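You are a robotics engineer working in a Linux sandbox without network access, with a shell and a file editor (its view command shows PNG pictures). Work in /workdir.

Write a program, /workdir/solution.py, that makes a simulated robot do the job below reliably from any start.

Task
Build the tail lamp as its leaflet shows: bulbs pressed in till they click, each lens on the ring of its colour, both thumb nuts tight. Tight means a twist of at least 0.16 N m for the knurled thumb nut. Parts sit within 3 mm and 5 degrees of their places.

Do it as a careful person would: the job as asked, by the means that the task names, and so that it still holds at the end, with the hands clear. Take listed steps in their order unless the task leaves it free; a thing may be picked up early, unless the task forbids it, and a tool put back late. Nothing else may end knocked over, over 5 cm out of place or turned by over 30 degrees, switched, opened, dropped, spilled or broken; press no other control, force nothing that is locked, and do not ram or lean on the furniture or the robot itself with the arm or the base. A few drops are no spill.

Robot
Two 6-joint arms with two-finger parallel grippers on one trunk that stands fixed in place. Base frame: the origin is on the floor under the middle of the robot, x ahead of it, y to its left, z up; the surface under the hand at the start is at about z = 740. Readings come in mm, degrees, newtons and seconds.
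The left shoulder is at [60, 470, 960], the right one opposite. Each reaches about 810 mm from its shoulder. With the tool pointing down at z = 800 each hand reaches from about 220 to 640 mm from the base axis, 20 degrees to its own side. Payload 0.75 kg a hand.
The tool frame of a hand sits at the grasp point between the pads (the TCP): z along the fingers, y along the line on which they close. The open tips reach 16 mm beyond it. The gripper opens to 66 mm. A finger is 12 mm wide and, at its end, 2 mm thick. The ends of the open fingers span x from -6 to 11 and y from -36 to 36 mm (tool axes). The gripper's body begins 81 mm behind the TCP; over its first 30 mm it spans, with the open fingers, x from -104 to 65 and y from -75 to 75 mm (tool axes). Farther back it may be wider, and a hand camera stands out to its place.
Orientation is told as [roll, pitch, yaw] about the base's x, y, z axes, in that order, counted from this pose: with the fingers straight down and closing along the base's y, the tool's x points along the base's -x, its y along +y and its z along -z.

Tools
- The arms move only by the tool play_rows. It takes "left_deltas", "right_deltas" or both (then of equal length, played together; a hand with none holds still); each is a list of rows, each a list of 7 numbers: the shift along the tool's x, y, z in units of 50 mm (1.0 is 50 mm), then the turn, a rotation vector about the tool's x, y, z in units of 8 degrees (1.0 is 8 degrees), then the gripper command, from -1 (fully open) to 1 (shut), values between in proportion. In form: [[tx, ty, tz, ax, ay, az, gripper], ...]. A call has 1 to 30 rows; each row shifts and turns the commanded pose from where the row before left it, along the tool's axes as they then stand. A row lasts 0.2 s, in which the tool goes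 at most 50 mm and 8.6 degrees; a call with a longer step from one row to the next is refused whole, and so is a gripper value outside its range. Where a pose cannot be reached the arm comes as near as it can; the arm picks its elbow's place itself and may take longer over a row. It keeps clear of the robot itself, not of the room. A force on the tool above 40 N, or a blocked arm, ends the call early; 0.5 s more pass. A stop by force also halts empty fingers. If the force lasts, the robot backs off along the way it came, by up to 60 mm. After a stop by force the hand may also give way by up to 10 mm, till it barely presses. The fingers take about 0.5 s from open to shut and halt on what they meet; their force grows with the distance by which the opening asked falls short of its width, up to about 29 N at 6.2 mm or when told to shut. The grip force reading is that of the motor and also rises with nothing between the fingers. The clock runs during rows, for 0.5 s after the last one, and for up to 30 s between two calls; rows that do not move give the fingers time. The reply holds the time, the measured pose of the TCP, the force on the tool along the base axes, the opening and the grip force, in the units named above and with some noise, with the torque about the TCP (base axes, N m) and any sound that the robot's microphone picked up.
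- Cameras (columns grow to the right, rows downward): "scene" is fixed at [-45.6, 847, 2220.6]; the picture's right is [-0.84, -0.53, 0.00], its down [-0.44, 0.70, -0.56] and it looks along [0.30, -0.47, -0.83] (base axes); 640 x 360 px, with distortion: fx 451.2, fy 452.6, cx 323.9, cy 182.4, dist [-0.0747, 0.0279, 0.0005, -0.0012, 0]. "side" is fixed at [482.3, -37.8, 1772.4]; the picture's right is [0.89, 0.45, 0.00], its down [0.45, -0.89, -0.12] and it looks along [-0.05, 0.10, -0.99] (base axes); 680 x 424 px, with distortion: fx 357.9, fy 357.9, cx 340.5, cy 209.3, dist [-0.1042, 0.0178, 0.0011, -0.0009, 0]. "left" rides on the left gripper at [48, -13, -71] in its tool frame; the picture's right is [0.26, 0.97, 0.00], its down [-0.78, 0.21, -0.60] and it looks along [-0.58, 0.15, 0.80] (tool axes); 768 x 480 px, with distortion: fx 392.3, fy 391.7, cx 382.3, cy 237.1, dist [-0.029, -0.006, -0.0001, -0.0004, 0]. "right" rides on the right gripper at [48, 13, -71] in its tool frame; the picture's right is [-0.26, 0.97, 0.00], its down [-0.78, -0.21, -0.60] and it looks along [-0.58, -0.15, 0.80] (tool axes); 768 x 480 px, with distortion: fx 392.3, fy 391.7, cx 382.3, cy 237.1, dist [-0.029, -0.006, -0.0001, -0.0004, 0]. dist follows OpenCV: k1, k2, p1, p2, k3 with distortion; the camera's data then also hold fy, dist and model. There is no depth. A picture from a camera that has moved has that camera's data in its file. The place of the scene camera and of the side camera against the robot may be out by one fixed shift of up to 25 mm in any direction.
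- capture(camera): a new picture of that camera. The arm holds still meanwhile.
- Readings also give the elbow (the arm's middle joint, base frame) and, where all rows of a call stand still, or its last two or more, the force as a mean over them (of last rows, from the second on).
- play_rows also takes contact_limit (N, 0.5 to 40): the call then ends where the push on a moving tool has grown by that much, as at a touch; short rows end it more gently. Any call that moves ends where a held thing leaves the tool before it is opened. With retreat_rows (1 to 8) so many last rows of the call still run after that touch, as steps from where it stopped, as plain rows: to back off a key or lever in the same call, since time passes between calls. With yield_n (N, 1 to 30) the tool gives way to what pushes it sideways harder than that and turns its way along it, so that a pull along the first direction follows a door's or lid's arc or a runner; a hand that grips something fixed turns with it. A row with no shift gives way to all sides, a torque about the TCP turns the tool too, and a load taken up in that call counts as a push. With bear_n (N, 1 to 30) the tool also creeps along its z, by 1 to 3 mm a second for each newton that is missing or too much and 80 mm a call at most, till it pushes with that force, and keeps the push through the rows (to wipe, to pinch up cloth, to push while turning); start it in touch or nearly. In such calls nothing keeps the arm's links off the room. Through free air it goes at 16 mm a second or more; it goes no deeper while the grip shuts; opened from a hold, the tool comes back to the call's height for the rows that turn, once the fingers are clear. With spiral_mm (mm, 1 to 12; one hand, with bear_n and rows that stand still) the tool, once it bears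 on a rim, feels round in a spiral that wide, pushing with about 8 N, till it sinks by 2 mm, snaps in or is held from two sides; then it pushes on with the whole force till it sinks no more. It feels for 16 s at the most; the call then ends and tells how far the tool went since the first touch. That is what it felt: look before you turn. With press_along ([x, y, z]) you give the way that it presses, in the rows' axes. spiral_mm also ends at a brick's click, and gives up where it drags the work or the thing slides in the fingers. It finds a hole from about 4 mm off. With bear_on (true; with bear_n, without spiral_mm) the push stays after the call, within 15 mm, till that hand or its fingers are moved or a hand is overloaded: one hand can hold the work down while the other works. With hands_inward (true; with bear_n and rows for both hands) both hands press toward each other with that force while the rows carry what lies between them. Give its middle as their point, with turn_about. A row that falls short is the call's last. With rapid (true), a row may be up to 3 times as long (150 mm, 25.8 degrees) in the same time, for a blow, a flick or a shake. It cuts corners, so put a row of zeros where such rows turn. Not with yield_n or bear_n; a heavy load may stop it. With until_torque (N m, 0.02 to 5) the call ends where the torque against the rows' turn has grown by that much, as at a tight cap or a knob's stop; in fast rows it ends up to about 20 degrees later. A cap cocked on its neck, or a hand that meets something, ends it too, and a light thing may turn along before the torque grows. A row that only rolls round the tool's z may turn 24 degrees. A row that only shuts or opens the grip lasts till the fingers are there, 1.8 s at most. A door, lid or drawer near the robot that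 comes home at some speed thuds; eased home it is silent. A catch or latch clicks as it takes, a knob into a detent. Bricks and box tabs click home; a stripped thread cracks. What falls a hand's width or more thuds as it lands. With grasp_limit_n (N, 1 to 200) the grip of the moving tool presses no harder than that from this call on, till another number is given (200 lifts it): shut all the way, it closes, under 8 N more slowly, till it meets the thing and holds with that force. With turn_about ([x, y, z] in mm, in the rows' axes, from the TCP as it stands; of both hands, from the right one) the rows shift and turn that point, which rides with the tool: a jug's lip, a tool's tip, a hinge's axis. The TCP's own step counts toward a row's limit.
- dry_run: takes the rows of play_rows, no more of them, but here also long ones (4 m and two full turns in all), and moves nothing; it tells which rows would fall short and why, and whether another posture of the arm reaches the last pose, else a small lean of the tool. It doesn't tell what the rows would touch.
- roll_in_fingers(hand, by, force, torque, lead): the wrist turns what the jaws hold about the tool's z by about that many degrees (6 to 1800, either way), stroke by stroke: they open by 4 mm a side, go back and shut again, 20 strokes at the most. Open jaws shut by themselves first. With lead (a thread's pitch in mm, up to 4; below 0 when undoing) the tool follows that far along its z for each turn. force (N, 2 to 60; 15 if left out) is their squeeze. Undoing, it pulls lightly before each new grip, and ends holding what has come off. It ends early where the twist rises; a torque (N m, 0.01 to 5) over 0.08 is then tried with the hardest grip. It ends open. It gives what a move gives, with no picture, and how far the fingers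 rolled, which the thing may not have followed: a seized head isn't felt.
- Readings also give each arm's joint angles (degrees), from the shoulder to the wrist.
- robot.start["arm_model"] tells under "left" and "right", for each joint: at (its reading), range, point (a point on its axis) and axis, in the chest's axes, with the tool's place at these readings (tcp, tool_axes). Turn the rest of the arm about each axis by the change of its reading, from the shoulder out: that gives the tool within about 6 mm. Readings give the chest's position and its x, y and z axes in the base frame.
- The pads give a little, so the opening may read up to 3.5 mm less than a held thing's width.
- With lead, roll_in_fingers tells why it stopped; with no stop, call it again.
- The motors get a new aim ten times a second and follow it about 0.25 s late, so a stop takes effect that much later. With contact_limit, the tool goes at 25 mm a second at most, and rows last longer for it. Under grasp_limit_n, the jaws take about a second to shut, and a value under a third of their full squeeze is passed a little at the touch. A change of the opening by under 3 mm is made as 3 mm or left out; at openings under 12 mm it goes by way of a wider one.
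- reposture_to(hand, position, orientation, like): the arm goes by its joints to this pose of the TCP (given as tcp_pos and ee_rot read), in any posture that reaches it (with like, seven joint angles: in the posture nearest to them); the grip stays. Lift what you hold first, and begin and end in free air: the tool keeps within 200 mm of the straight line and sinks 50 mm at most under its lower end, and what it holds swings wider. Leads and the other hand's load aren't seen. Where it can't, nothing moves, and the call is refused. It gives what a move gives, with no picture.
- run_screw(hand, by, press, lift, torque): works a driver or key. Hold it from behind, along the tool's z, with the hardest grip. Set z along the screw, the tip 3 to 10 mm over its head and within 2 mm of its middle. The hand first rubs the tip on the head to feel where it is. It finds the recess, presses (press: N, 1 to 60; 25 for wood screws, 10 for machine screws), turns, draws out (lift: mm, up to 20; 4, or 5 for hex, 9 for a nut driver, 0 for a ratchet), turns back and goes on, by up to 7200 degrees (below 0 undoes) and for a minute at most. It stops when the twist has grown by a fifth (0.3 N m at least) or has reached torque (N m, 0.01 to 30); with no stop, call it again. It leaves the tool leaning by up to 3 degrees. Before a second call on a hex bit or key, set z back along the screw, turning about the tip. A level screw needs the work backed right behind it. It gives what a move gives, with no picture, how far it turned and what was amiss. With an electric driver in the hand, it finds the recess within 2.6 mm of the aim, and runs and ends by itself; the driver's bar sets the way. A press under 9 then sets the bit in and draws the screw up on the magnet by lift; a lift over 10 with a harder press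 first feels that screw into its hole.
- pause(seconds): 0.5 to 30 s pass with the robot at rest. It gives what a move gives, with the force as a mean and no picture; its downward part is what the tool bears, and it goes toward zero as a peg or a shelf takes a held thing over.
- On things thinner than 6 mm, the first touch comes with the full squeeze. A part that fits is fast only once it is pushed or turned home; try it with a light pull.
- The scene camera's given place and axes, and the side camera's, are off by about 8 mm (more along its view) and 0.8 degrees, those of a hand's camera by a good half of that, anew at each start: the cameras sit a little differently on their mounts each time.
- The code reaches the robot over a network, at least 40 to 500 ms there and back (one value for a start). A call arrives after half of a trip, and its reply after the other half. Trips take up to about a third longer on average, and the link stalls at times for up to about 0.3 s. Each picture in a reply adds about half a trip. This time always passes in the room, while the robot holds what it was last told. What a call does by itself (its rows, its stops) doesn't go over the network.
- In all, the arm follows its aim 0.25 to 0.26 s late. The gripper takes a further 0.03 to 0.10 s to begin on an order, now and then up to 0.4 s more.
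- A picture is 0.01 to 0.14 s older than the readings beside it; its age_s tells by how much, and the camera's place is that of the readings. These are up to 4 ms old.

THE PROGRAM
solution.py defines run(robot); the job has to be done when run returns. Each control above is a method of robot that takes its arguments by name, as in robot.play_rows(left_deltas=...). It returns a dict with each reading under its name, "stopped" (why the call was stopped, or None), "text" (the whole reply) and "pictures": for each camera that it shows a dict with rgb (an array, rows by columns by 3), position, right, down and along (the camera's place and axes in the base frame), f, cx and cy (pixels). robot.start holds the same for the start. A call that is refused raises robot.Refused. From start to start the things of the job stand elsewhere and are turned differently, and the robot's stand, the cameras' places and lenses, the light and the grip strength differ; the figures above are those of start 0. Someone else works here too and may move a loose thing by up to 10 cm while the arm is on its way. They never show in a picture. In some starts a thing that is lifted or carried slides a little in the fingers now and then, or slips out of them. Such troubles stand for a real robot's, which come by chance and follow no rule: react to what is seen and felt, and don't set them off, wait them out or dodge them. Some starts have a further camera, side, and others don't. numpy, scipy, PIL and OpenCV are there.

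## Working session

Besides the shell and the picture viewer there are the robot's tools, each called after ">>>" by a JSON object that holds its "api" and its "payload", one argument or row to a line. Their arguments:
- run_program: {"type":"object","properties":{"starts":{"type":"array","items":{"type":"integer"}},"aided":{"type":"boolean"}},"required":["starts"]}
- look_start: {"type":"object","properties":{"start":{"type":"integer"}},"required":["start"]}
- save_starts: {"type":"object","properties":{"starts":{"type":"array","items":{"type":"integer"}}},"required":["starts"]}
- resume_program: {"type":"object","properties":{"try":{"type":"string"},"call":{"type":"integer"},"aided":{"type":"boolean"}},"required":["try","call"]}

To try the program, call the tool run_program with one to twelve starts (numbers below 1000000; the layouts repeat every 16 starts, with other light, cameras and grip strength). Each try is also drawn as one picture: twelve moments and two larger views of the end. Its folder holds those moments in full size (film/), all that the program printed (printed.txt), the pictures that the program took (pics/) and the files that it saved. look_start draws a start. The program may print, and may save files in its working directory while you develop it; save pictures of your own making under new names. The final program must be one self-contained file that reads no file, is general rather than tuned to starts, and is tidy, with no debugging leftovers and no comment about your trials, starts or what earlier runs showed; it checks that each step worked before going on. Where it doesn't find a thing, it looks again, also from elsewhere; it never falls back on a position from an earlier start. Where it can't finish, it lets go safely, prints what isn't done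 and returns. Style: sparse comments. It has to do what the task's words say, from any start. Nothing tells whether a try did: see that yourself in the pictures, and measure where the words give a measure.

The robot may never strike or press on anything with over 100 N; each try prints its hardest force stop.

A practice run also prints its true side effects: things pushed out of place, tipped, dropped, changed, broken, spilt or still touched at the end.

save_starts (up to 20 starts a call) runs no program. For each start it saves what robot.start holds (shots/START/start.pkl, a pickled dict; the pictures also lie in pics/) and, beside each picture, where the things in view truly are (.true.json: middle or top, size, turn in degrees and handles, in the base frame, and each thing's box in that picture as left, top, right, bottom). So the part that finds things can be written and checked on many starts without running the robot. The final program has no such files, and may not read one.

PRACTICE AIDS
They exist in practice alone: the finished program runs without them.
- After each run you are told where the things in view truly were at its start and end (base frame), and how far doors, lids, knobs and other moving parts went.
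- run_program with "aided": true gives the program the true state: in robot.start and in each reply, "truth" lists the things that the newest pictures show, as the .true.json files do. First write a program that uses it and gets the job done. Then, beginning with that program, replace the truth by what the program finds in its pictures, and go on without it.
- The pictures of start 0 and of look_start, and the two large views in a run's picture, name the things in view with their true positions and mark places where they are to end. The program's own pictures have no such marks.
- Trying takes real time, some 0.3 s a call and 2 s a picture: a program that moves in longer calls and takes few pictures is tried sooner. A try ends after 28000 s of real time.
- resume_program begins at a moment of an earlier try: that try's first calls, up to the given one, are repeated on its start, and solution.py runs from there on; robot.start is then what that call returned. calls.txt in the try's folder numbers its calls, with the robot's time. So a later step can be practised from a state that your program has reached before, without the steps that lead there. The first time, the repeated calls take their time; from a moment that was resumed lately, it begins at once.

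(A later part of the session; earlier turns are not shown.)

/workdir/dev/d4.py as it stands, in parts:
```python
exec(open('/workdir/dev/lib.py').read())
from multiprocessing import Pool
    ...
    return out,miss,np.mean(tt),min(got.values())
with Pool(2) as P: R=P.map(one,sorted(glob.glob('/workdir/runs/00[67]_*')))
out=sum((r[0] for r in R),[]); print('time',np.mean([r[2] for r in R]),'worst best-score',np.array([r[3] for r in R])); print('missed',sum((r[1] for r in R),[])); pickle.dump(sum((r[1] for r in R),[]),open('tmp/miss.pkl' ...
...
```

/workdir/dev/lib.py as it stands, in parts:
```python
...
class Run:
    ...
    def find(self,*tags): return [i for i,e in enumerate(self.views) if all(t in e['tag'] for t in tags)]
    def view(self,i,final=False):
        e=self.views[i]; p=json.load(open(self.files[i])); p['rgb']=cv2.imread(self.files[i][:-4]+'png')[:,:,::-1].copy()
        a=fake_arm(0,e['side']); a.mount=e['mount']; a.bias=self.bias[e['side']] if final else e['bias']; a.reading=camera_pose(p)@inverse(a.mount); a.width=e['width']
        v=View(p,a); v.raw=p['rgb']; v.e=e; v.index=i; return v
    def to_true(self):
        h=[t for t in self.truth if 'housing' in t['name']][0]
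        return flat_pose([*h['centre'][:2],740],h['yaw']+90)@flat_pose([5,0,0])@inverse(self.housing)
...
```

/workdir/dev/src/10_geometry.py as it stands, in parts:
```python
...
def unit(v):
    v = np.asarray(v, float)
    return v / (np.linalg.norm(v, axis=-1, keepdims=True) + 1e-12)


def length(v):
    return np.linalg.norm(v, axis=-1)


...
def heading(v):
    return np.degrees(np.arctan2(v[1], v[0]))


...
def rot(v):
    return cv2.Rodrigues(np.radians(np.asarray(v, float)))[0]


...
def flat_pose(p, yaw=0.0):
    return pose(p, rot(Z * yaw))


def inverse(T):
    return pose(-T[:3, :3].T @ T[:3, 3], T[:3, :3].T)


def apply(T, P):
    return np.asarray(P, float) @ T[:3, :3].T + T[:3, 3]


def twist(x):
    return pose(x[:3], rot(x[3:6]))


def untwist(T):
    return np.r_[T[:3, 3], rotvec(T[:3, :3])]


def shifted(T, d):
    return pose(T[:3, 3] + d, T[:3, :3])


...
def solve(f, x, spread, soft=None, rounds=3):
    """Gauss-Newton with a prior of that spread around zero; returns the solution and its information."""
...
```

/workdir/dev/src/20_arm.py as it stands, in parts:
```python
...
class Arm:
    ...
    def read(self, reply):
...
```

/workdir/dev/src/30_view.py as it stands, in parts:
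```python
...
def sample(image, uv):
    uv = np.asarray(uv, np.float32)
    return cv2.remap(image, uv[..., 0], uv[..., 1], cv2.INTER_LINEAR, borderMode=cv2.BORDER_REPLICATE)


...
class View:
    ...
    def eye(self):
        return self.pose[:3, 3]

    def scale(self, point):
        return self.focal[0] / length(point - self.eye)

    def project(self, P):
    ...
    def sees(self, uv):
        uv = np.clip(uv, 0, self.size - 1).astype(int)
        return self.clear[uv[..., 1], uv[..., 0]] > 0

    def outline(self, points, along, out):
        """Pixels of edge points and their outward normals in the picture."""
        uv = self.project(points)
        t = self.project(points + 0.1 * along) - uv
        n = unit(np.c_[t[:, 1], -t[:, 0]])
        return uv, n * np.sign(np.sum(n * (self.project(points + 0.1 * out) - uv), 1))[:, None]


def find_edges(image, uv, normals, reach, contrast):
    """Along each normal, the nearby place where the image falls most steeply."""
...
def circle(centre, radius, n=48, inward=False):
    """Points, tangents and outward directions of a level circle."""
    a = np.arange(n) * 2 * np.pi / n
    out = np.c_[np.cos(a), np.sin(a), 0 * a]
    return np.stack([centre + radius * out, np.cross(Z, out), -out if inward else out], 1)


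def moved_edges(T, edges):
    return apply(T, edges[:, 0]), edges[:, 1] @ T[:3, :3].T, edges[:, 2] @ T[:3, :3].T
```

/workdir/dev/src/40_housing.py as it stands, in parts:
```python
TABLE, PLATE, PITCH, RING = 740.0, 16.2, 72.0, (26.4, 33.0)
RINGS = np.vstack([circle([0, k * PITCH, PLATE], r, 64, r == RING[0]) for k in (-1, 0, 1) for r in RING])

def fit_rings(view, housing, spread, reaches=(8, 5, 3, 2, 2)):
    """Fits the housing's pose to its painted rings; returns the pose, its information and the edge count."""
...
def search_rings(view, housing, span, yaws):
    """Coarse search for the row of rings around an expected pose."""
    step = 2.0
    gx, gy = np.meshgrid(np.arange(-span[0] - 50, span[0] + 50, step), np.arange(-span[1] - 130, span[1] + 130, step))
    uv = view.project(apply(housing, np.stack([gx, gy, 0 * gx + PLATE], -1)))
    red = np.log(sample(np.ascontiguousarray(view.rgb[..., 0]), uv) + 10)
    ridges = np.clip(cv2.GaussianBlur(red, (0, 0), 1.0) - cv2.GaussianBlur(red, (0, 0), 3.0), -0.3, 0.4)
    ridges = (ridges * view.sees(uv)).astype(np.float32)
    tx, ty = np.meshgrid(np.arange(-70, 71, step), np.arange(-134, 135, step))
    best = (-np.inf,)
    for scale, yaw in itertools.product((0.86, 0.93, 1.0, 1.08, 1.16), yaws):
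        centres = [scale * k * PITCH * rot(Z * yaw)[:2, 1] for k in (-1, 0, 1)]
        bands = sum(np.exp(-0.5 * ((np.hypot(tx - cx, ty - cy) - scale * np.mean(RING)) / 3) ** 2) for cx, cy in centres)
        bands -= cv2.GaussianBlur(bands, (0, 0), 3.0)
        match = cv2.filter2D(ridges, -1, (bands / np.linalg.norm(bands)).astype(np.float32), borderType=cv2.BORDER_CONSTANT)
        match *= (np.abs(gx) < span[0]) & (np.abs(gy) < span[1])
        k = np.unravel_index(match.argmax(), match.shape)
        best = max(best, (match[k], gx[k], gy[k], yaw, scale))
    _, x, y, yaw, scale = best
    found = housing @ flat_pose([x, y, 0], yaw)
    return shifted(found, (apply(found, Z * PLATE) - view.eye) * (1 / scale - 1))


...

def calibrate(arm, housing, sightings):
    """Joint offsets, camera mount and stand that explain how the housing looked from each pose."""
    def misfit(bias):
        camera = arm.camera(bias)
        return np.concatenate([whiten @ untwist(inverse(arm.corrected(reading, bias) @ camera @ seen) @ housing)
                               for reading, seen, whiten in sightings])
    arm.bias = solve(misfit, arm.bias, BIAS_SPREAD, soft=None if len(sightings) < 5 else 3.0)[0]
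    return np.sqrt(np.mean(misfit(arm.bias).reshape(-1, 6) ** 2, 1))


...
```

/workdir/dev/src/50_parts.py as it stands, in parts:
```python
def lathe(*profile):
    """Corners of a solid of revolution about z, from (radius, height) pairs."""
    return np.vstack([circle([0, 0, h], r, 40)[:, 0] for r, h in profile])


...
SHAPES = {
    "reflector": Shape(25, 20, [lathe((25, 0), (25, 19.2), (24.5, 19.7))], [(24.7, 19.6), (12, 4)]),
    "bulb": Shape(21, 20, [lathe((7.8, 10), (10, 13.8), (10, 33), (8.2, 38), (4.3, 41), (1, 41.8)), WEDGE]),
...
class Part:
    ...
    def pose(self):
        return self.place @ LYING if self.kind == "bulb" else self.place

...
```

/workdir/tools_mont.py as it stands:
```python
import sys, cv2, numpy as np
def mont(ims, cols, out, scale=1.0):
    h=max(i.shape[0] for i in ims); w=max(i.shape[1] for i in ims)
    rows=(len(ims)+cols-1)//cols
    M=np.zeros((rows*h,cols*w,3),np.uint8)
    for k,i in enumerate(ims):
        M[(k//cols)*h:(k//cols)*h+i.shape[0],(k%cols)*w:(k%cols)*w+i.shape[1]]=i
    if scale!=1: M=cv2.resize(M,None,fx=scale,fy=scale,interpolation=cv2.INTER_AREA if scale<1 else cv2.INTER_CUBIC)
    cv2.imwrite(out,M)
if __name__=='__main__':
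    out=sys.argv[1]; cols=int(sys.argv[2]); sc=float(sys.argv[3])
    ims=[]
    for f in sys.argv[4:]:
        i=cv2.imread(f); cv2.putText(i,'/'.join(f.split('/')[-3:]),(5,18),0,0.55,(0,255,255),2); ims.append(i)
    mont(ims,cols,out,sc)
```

View /workdir/tmp/a.png

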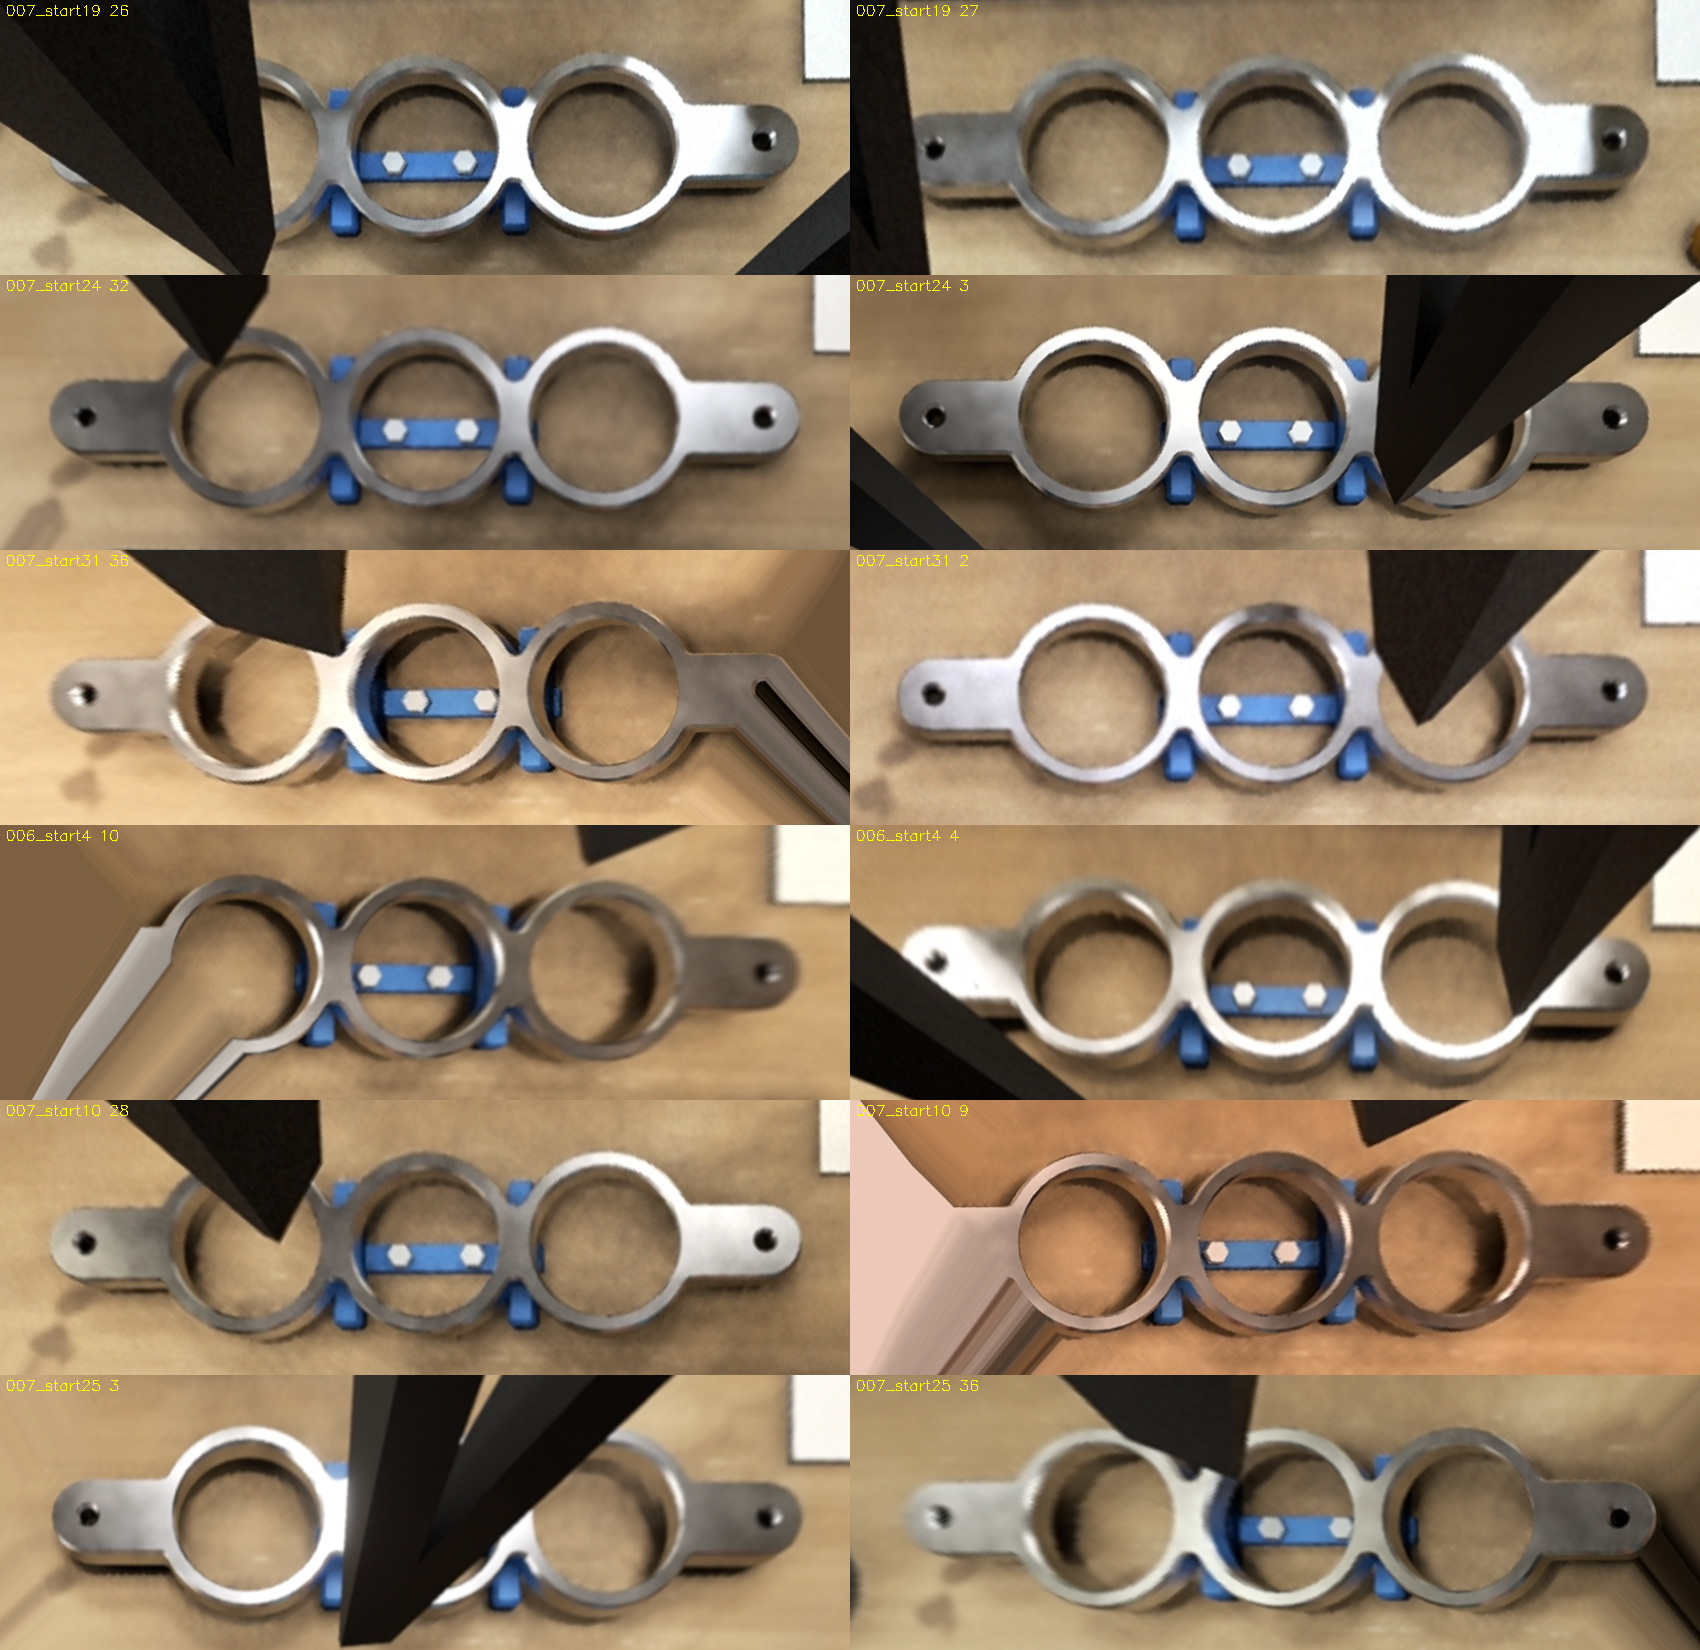

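```bash
cd /workdir && cat > dev/src/50_shapes.py <<'E'
def lathe(*profile):
    """Corners of a solid of revolution about z, from (radius, height) pairs."""
    return np.vstack([circle([0, 0, h], r, 40)[:, 0] for r, h in profile])


def stadium(half, radius, height):
    """Edge points of a level slot shape that runs along y."""
    ends = circle([0, 0, height], radius, 2 * int(radius))
    ends[:, 0, 1] += half * np.sign(ends[:, 0, 1])
    sides = [[[side * radius, y, height], side * Y, side * X] for side in (-1, 1) for y in np.arange(-half, half, 3.0)]
    return np.vstack([ends, sides])


def bezel_face():
    rims = np.vstack([circle([0, y, 8], 35.9, 64) for y in SOCKETS])
    tabs = stadium(STUD, 14.3, 8)
    return np.vstack([rims[np.abs(rims[:, 0, 0]) > 17], tabs[np.abs(tabs[:, 0, 1]) > 107],
                      *[circle([0, y, 8], 30, 56, True) for y in SOCKETS]])


class Shape:
    """A thing as convex pieces, lines on its upper side, and upright posts (x, y, top, radius) that fill it."""

    def __init__(self, middle, radius, posts, pieces=(), lines=np.zeros((0, 3, 3))):
        self.middle, self.radius, self.pieces, self.lines = middle * Z, radius, pieces, lines
        self.filling = np.array(posts, float)
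        self.corners = np.vstack(pieces)[::5] if pieces else np.vstack([lines[::6, 0], lines[::6, 0] * [1, 1, 0]])

    def posts(self, T):
        tops, radii = apply(T, self.filling[:, :3]), self.filling[:, 3]
        return np.c_[tops + np.outer(radii * length(T[:2, 2]), Z), radii]

    def hulls(self, view, T):
        for piece in self.pieces:
            uv = view.project(apply(T, piece)).astype(np.float32)
            order = cv2.convexHull(uv, returnPoints=False).ravel()
            yield piece[order], uv[order]

    def edges(self, view, T):
        """Points that show as edges, and their normals in the picture."""
        def depth(hull, uv):
            return np.array([cv2.pointPolygonTest(hull, (float(u), float(v)), True) for u, v in uv])
        hulls = list(self.hulls(view, T))
        uv, across = view.outline(*moved_edges(T, self.lines))
        shown = depth(hulls[0][1], uv) > 1.5 if hulls else np.ones(len(uv), bool)
        points, normals = [self.lines[shown, 0]], [across[shown]]
        for corners, uv in hulls:
            steps = np.roll(uv, -1, 0) - uv
            ends = np.cumsum(length(steps))
            stations = np.arange(0.5, ends[-1], max(2.5, ends[-1] / 120))
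            k = np.searchsorted(ends, stations)
            back = ((ends[k] - stations) / length(steps[k]))[:, None]
            shown = np.ones(len(k), bool)
            for _, other in hulls:
                if other is not uv:
                    shown &= depth(other, uv[k] + (1 - back) * steps[k]) <= 0
            points.append((back * corners[k] + (1 - back) * np.roll(corners, -1, 0)[k])[shown])
            normals.append(unit(steps[k, ::-1] * [1, -1])[shown])
        return np.vstack(points), np.vstack(normals)

    def mask(self, view, T):
        mask = np.zeros(view.clear.shape, np.uint8)
        for _, uv in self.hulls(view, T):
            cv2.fillConvexPoly(mask, np.clip(uv, -4000, 4000).round().astype(np.int32), 1)
        if not self.pieces:
            for point in apply(T, self.lines[:, 0] - 3 * self.lines[:, 2] - 4 * Z):
                u, v = np.clip(view.project(point), -4000, 4000)
                cv2.circle(mask, (int(u), int(v)), int(6 * view.scale(point)), 1, -1)
        return mask


WEDGE = np.array([[i * x, j * y, z] for i in (-1, 1) for j in (-1, 1)
                  for x, y, z in ((1.8, 7, 0), (2.8, 7, 1), (1.8, 8, 1), (2.8, 7, 10), (1.8, 8, 10))])
SHAPES = {
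    "reflector": Shape(10, 25, [(0, 0, 20, 25)], [lathe((25, 0), (25, 19.2), (24.5, 19.7))],
                       np.vstack([circle(19.6 * Z, 24.7, 60), circle(4 * Z, 12, 36)])),
    "bulb": Shape(21, 21, [(0, 0, 5, 7), (0, 0, 19, 10), (0, 0, 33, 10), (0, 0, 41, 6)],
                  [lathe((7.8, 10), (10, 13.8), (10, 33), (8.2, 38), (4.3, 41), (1, 41.8)), WEDGE]),
    "lens": Shape(24, 31, [(0, 0, 2, 30.6), (0, 0, 32, 27.7), (0, 0, 40, 25.5), (0, 0, 46, 20), (0, 0, 50, 10)],
                  [lathe((27.7, 2), (27.7, 32), (26.2, 39), (22, 44.7), (15.5, 48.4), (8, 49.7)),
                   lathe((30.6, 0), (30.6, 2))]),
    "nut": Shape(7, 11, [(0, 0, 14.5, 11)], [lathe((11, 0), (11, 14.5))],
                 np.vstack([circle(14.5 * Z, 11, 32), circle(14.5 * Z, 3.2, 24)])),
    "bezel": Shape(4, 37, [(0, y, 8, 37) for y in SOCKETS] + [(0, y, 8, 15) for y in (-STUD, -118, 118, STUD)],
                   lines=bezel_face()),
    "plate": Shape(8, 43, [(0, y, 16, 43) for y in np.linspace(-113, 113, 11)] + [(-45, PITCH, 20, 16)],
                   [np.vstack([stadium(113, 43, z)[:, 0] for z in (0.5, 15.5)])], RINGS),
    "socket": Shape(6, 12, [(0, 0, 12, 11.8)], lines=circle(12 * Z, 11.5, 32)),
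    "stud": Shape(9, 3, [(0, 0, 18, 3)], [lathe((3, 3), (3, 17), (2, 18))]),
}


class Assembly:
    """The housing with whatever has been fitted to it."""

    def __init__(self):
        self.members = ([(SHAPES["plate"], pose())] + [(SHAPES["socket"], pose([0, y, 16])) for y in SOCKETS]
                        + [(SHAPES["stud"], pose([0, y, 16])) for y in (-STUD, STUD)])

    def posts(self, T):
        return np.vstack([shape.posts(T @ seat) for shape, seat in self.members])

    def edges(self, view, T):
        edges = [(seat, *shape.edges(view, T @ seat)) for shape, seat in self.members]
        points, normals = np.vstack([apply(seat, P) for seat, P, _ in edges]), np.vstack([n for _, _, n in edges])
        shown = ~hidden(apply(T, points), view.eye, self.posts(T))
        return points[shown], normals[shown]


def hidden(points, eye, posts):
    """Which points lie behind or inside one of the posts."""
    rays = (eye - points)[:, None]
    away = posts[:, :3] - points[:, None]
    nearest = np.sum(away[..., :2] * rays[..., :2], -1) / np.sum(rays[..., :2] ** 2, -1)
    share = np.clip(np.minimum(nearest, away[..., 2] / rays[..., 2]), 0, 1)
    return ((length((away - share[..., None] * rays)[..., :2]) < posts[:, 3] - 0.8) & (away[..., 2] > 0.8)).any(1)


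def fit_shape(view, shape, T, frame, spread, reaches, posts=np.zeros((0, 4))):
    """Fits a pose to the edges, with that spread of errors in the frame; also returns the share of edges met."""
    x, within = np.zeros(6), inverse(frame) @ T

    def misfit(x):
        return np.sum((view.project(apply(frame @ twist(x) @ within, P[ok])) - found[ok]) * normals[ok], 1)
    for span in reaches:
        T, reach = frame @ twist(x) @ within, max(span * view.scale(frame[:3, 3]), 2)
        P, normals = shape.edges(view, T)
        uv = view.project(apply(T, P))
        shown = view.sees(uv) & ~hidden(apply(T, P), view.eye, posts)
        found, ok = find_edges(view.tones, uv, normals, reach, 3.0)
        ok &= shown
        x = solve(lambda x: misfit(x) / 2, x, np.array(spread, float), max(reach / 8, 0.3), 2)[0]
    met = np.abs(misfit(x)) < max(1.6, 0.5 * view.scale(frame[:3, 3]))
    return frame @ twist(x) @ within, met.sum() / max(shown.sum(), 40)


def slide(view, shape, T, span):
    """The level shift at which a shape's edges meet most contrast."""
    P, normals = shape.edges(view, T)
    steps = np.linspace(-span, span, 21)
    shifts = np.array([[x, y, 0] for x in steps for y in steps])
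    uv = view.project(apply(T, P) + shifts[:, None])
    across = normals * max(1.5, 0.08 * span * view.scale(T[:3, 3]))
    contrast = length(sample(view.tones, uv + across) - sample(view.tones, uv - across))
    return shifts[np.mean(np.minimum(contrast, 20) * view.sees(uv), 1).argmax()]


E
rm dev/src/50_parts.py; cat > dev/src/55_parts.py <<'E'
LYING = pose([-21, 0, 10], np.stack([Y, Z, X], 1))


class Part:
    """A loose part. A bulb's frame has its origin at the wedge's tip and y along the wedge's width."""

    def __init__(self, kind, T, score=0.0, colour=None):
        self.kind, self.shape, self.pose, self.score, self.colour = kind, SHAPES[kind], T, score, colour

    @property
    def spot(self):
        return np.r_[apply(self.pose, self.shape.middle)[:2], TABLE]

    @property
    def posts(self):
        return self.shape.posts(self.pose)

    def __str__(self):
        return f"{self.colour} {self.kind}" if self.colour else self.kind


def table_grid(frame, step):
    """The part of the bench top on which loose things can lie."""
    gx, gy = np.meshgrid(np.arange(-250, 180, step), np.arange(-460, 440, step), indexing="ij")
    return apply(frame, np.stack([gx, gy, 0 * gx], -1))


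def hues(view, frame):
    """Per pixel: how much redder and greener than the bench's wood it is, and how much brighter."""
    logs = np.log(view.rgb + 8) @ np.float32([[1, -0.5, 0], [0, 1, 1], [-1, -0.5, 0]])
    grid = table_grid(frame, 6).reshape(-1, 3)
    x, y, _ = apply(inverse(frame), grid).T
    uv = view.project(grid)
    wood = view.sees(uv) & (x > -205) & (x < 135) & (np.abs(y) < 335) & (np.hypot(x, np.maximum(np.abs(y) - 113, 0)) > 55)
    values = sample(logs, uv[wood][None])[0] if wood.sum() > 30 else logs[view.clear > 0]
    values = values[(values[:, 0] > 0.2) & (values[:, 0] < 1.3)]
    return logs - np.median(values, 0).astype(np.float32) if len(values) else logs


def foreign(hue):
    """0 for wood, in light or shade, and 1 for anything else."""
    warm, green = hue[..., 0], hue[..., 1]
    return np.clip(np.maximum.reduce([-warm / 0.2 - 0.35, warm / 0.4 - 0.6, np.abs(green) / 0.06 - 0.7]), 0, 1)


def judge(view, hue, kind, T):
    """Fits a part to the picture near a pose on the table, and scores it by its edges and its colour."""
    part = Part(kind, T)
    spread = [8, 8, 0.01, 0.01, 0.01, 15 if kind == "bulb" else 0.01]
    part.pose, edges = fit_shape(view, part.shape, T, pose(part.spot), spread, (3, 2, 1.2, 0.8))
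    shown = view.sees(view.project(apply(part.pose, part.shape.corners))).mean()
    mask = part.shape.mask(view, part.pose)
    near, far = (cv2.dilate(mask, np.ones((n, n), np.uint8)) for n in (5, 5 + int(8 * view.scale(part.spot))))
    inner = hue[cv2.erode(mask, np.ones((3, 3), np.uint8)) & view.clear > 0]
    around = hue[(far > near) & (view.clear > 0)]
    if min(len(inner), len(around)) < 30 or shown < 0.6:
        return part
    warm, green, light = np.median(inner, 0)
    shade = np.percentile(inner[:, 2], 20)
    if kind == "reflector":
        likely = warm < 0.05 and shade < -0.2
    elif kind == "bulb":
        likely = -0.7 < warm < -0.12 and light > -0.08
    elif kind == "lens":
        likely = warm > 0.7 or (warm < -0.12 and shade > -0.5)
        part.colour = "white" if warm < 0 else "red" if green < -0.3 else "orange"
    else:
        hole, face = (np.median(sample(hue, view.project(apply(part.pose, lathe((r, 14.5))))[None])[0], 0) for r in (1.3, 7))
        likely = hole[2] < face[2] - 0.3 and (face[1] > 0.04 or face[2] > 0.15)
    filled = min(foreign(inner).mean() / (0.35 if kind in ("reflector", "nut") else 0.8), 1)
    part.score = likely * edges * filled * (1 - 0.7 * foreign(around).mean()) * min(1, shown + 0.25)
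    part.evidence = np.array([edges, filled, foreign(around).mean(), shown, warm, green, light, likely])  #D
    return part


def find_parts(view, hue, frame, taken):
    """The loose parts that a view shows on the table, away from the posts in taken."""
    grid = table_grid(frame, 2)
    uv = view.project(grid + 10 * Z)
    seen = view.sees(uv).astype(np.float32)
    detail = cv2.morphologyEx(hue[..., 2], cv2.MORPH_GRADIENT, np.ones((3, 3), np.uint8))
    marks = sample(foreign(hue), uv) * seen
    busy = np.maximum(marks, sample(np.clip(detail / 0.12 - 0.7, 0, 1), uv) * seen)
    steep = length(grid - view.eye) < 1.75 * (view.eye[2] - TABLE)
    radii = 2 * np.hypot(*np.mgrid[-25:26, -25:26])

    def share(r0, r1):
        band = ((radii >= r0) & (radii <= r1)).astype(np.float32)
        return cv2.filter2D(busy, -1, band) / np.maximum(cv2.filter2D(seen, -1, band), 0.6 * band.sum())
    parts = []
    for kinds, blob in ((("nut", "bulb"), share(0, 11) - share(22, 28)), (("reflector", "lens"), share(12, 26) - share(38, 46))):
        for i, j in np.argwhere((blob == cv2.dilate(blob, np.ones((15, 15), np.uint8))) & (blob > 0.3) & steep):
            if gap(grid[i, j], taken) < 6:
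                continue
            close = length(grid - grid[i, j]) < 26
            offsets, weights = (grid - grid[i, j])[close, :2], (marks + 0.3 * busy)[close] ** 2 + 1e-4
            yaw = heading(np.linalg.eigh(np.cov(offsets.T, aweights=weights))[1][:, 1])
            for kind in kinds:
                shape, middle = SHAPES[kind], grid[i, j] + 10 * Z
                if kind == "lens":
                    middle += (view.eye - middle) * 14 / (view.eye - middle)[2]
                place = [*middle[:2], TABLE]
                for T in [flat_pose(place, yaw + turn) @ LYING for turn in (0, 180)] if kind == "bulb" else [pose(place)]:
                    parts.append(judge(view, hue, kind, shifted(T, slide(view, shape, T, 8 + shape.radius / 2.5))))
    return distinct([part for part in parts if part.score > 0.55 and gap(part.spot, taken) > 6])


def gap(points, posts):
    """Level distance from points to the nearest post."""
    return np.min(length(points[..., None, :2] - posts[:, :2]) - posts[:, 3], -1, initial=1000)


def distinct(parts):
    """Of parts that would overlap, the best."""
    kept = []
    for part in sorted(parts, key=lambda part: -part.score):
        if all(length(part.spot - other.spot) > 0.7 * (part.shape.radius + other.shape.radius) for other in kept):
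            kept.append(part)
    return kept


def find_bezel(view, frame):
    """The best match for the bezel that lies apart from the housing, with its share of edges as its score."""
    grid = table_grid(frame, 2) + 16 * Z
    uv = view.project(grid)
    x, y, _ = np.moveaxis(apply(inverse(frame), grid), -1, 0)
    marks = (sample(foreign(hues(view, frame)), uv) - 0.3) * view.sees(uv)
    best = (-np.inf,)
    for yaw in range(-30, 31, 3):
        lines, template = moved_edges(flat_pose([0, 0, 0], yaw), SHAPES["bezel"].lines), np.zeros((171, 171), np.float32)
        for side in (-1, 1):
            cells = np.round((lines[0] + 3 * side * lines[2]) / 2).astype(int) + 85
            np.add.at(template, (cells[:, 0], cells[:, 1]), -side)
        match = cv2.filter2D(marks.astype(np.float32), -1, template, borderType=cv2.BORDER_CONSTANT) * (np.abs(x) > 60)
        best = max(best, (match.max(), match.argmax(), yaw))
    T = flat_pose(grid.reshape(-1, 3)[best[1]] - 8 * Z, heading(frame[:3, 0]) + best[2])
    T, share = fit_shape(view, SHAPES["bezel"], T, T, [6, 6, 2, 0.01, 0.01, 3], (4, 3, 2, 1.2, 0.8))
    shown = view.sees(view.project(apply(T, SHAPES["bezel"].corners))).mean()
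    return Part("bezel", T, share * min(1, shown + 0.4))


E
python - <<'E'
s=open('/workdir/dev/src/40_housing.py').read()
s=s.replace('''TABLE, PLATE, PITCH, RING = 740.0, 16.2, 72.0, (26.4, 33.0)
RINGS = np.vstack([circle([0, k * PITCH, PLATE], r, 64, r == RING[0]) for k in (-1, 0, 1) for r in RING])''','''TABLE, PLATE, PITCH, STUD, RING = 740.0, 16.2, 72.0, 136.0, (26.4, 33.0)
SOCKETS = (-PITCH, 0.0, PITCH)
RINGS = np.vstack([circle([0, y, PLATE], r, 64, r == RING[0]) for y in SOCKETS for r in RING])''')
s=s.replace("centres = [scale * k * PITCH * rot(Z * yaw)[:2, 1] for k in (-1, 0, 1)]","centres = [scale * y * rot(Z * yaw)[:2, 1] for y in SOCKETS]")
open('/workdir/dev/src/40_housing.py','w').write(s)
E
cat > dev/b2.py <<'E'
exec(open('/workdir/dev/lib.py').read())
from multiprocessing import Pool
def one(d):
    r=Run(d); M=inverse(r.to_true()); bz=[t for t in r.truth if 'bezel' in t['name']][0]; B=M@flat_pose([*bz['centre'][:2],748],bz['yaw']+90); out=[]; A=Assembly(); hs=[]
    for i in r.find('calibrate')[::2]:
        v=r.view(i,True); p=find_bezel(v,r.housing); sh=v.sees(v.project(apply(B,SHAPES['bezel'].corners))).mean()
        out.append([sh,p.score,*untwist(inverse(B)@p.pose)[[0,1,2,5]]])
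        H,_,n=fit_rings(v,r.housing,[3,3,3,.3,.3,1]); G,s=fit_shape(v,A,r.housing@twist(np.array([1.5,-1.5,0,0,0,.5])),r.housing,[5,5,1,.2,.2,2],(3,2,1.2,.8))
        hs.append([n,s,*untwist(inverse(H)@G)[[0,1,2,5]]])
    return out,hs
with Pool(2) as P: R=P.map(one,sorted(glob.glob('/workdir/runs/00[67]_*')))
o=np.vstack([r[0] for r in R]); good=length(o[:,2:4])<5
print('good',good.sum(),'score',np.percentile(o[good,1],[0,10,50]),'err',o[good,2:].mean(0),o[good,2:].std(0)); print('bad',(~good).sum(),'score',np.percentile(o[~good,1],[50,90,100]),'shown',np.percentile(o[~good,0],[50,90,100]))
h=np.vstack([r[1] for r in R]); print('assembly share',np.percentile(h[:,1],[0,10,50]),h[:,2:].mean(0),h[:,2:].std(0))
E
time python dev/b2.py
```

```text
good 223 score [0.61 0.82 0.94] err [-1.62  0.28 -0.86 -0.02] [0.62 0.83 0.47 0.43]
bad 3 score [0.76 0.78 0.78] shown [0.73 0.77 0.78]
assembly share [0.69 0.83 0.87] [ 0.14 -0.1  -0.21  0.05] [0.25 0.43 0.31 0.13]
real	0m18.519s
user	0m35.686s
sys	0m0.821s
```

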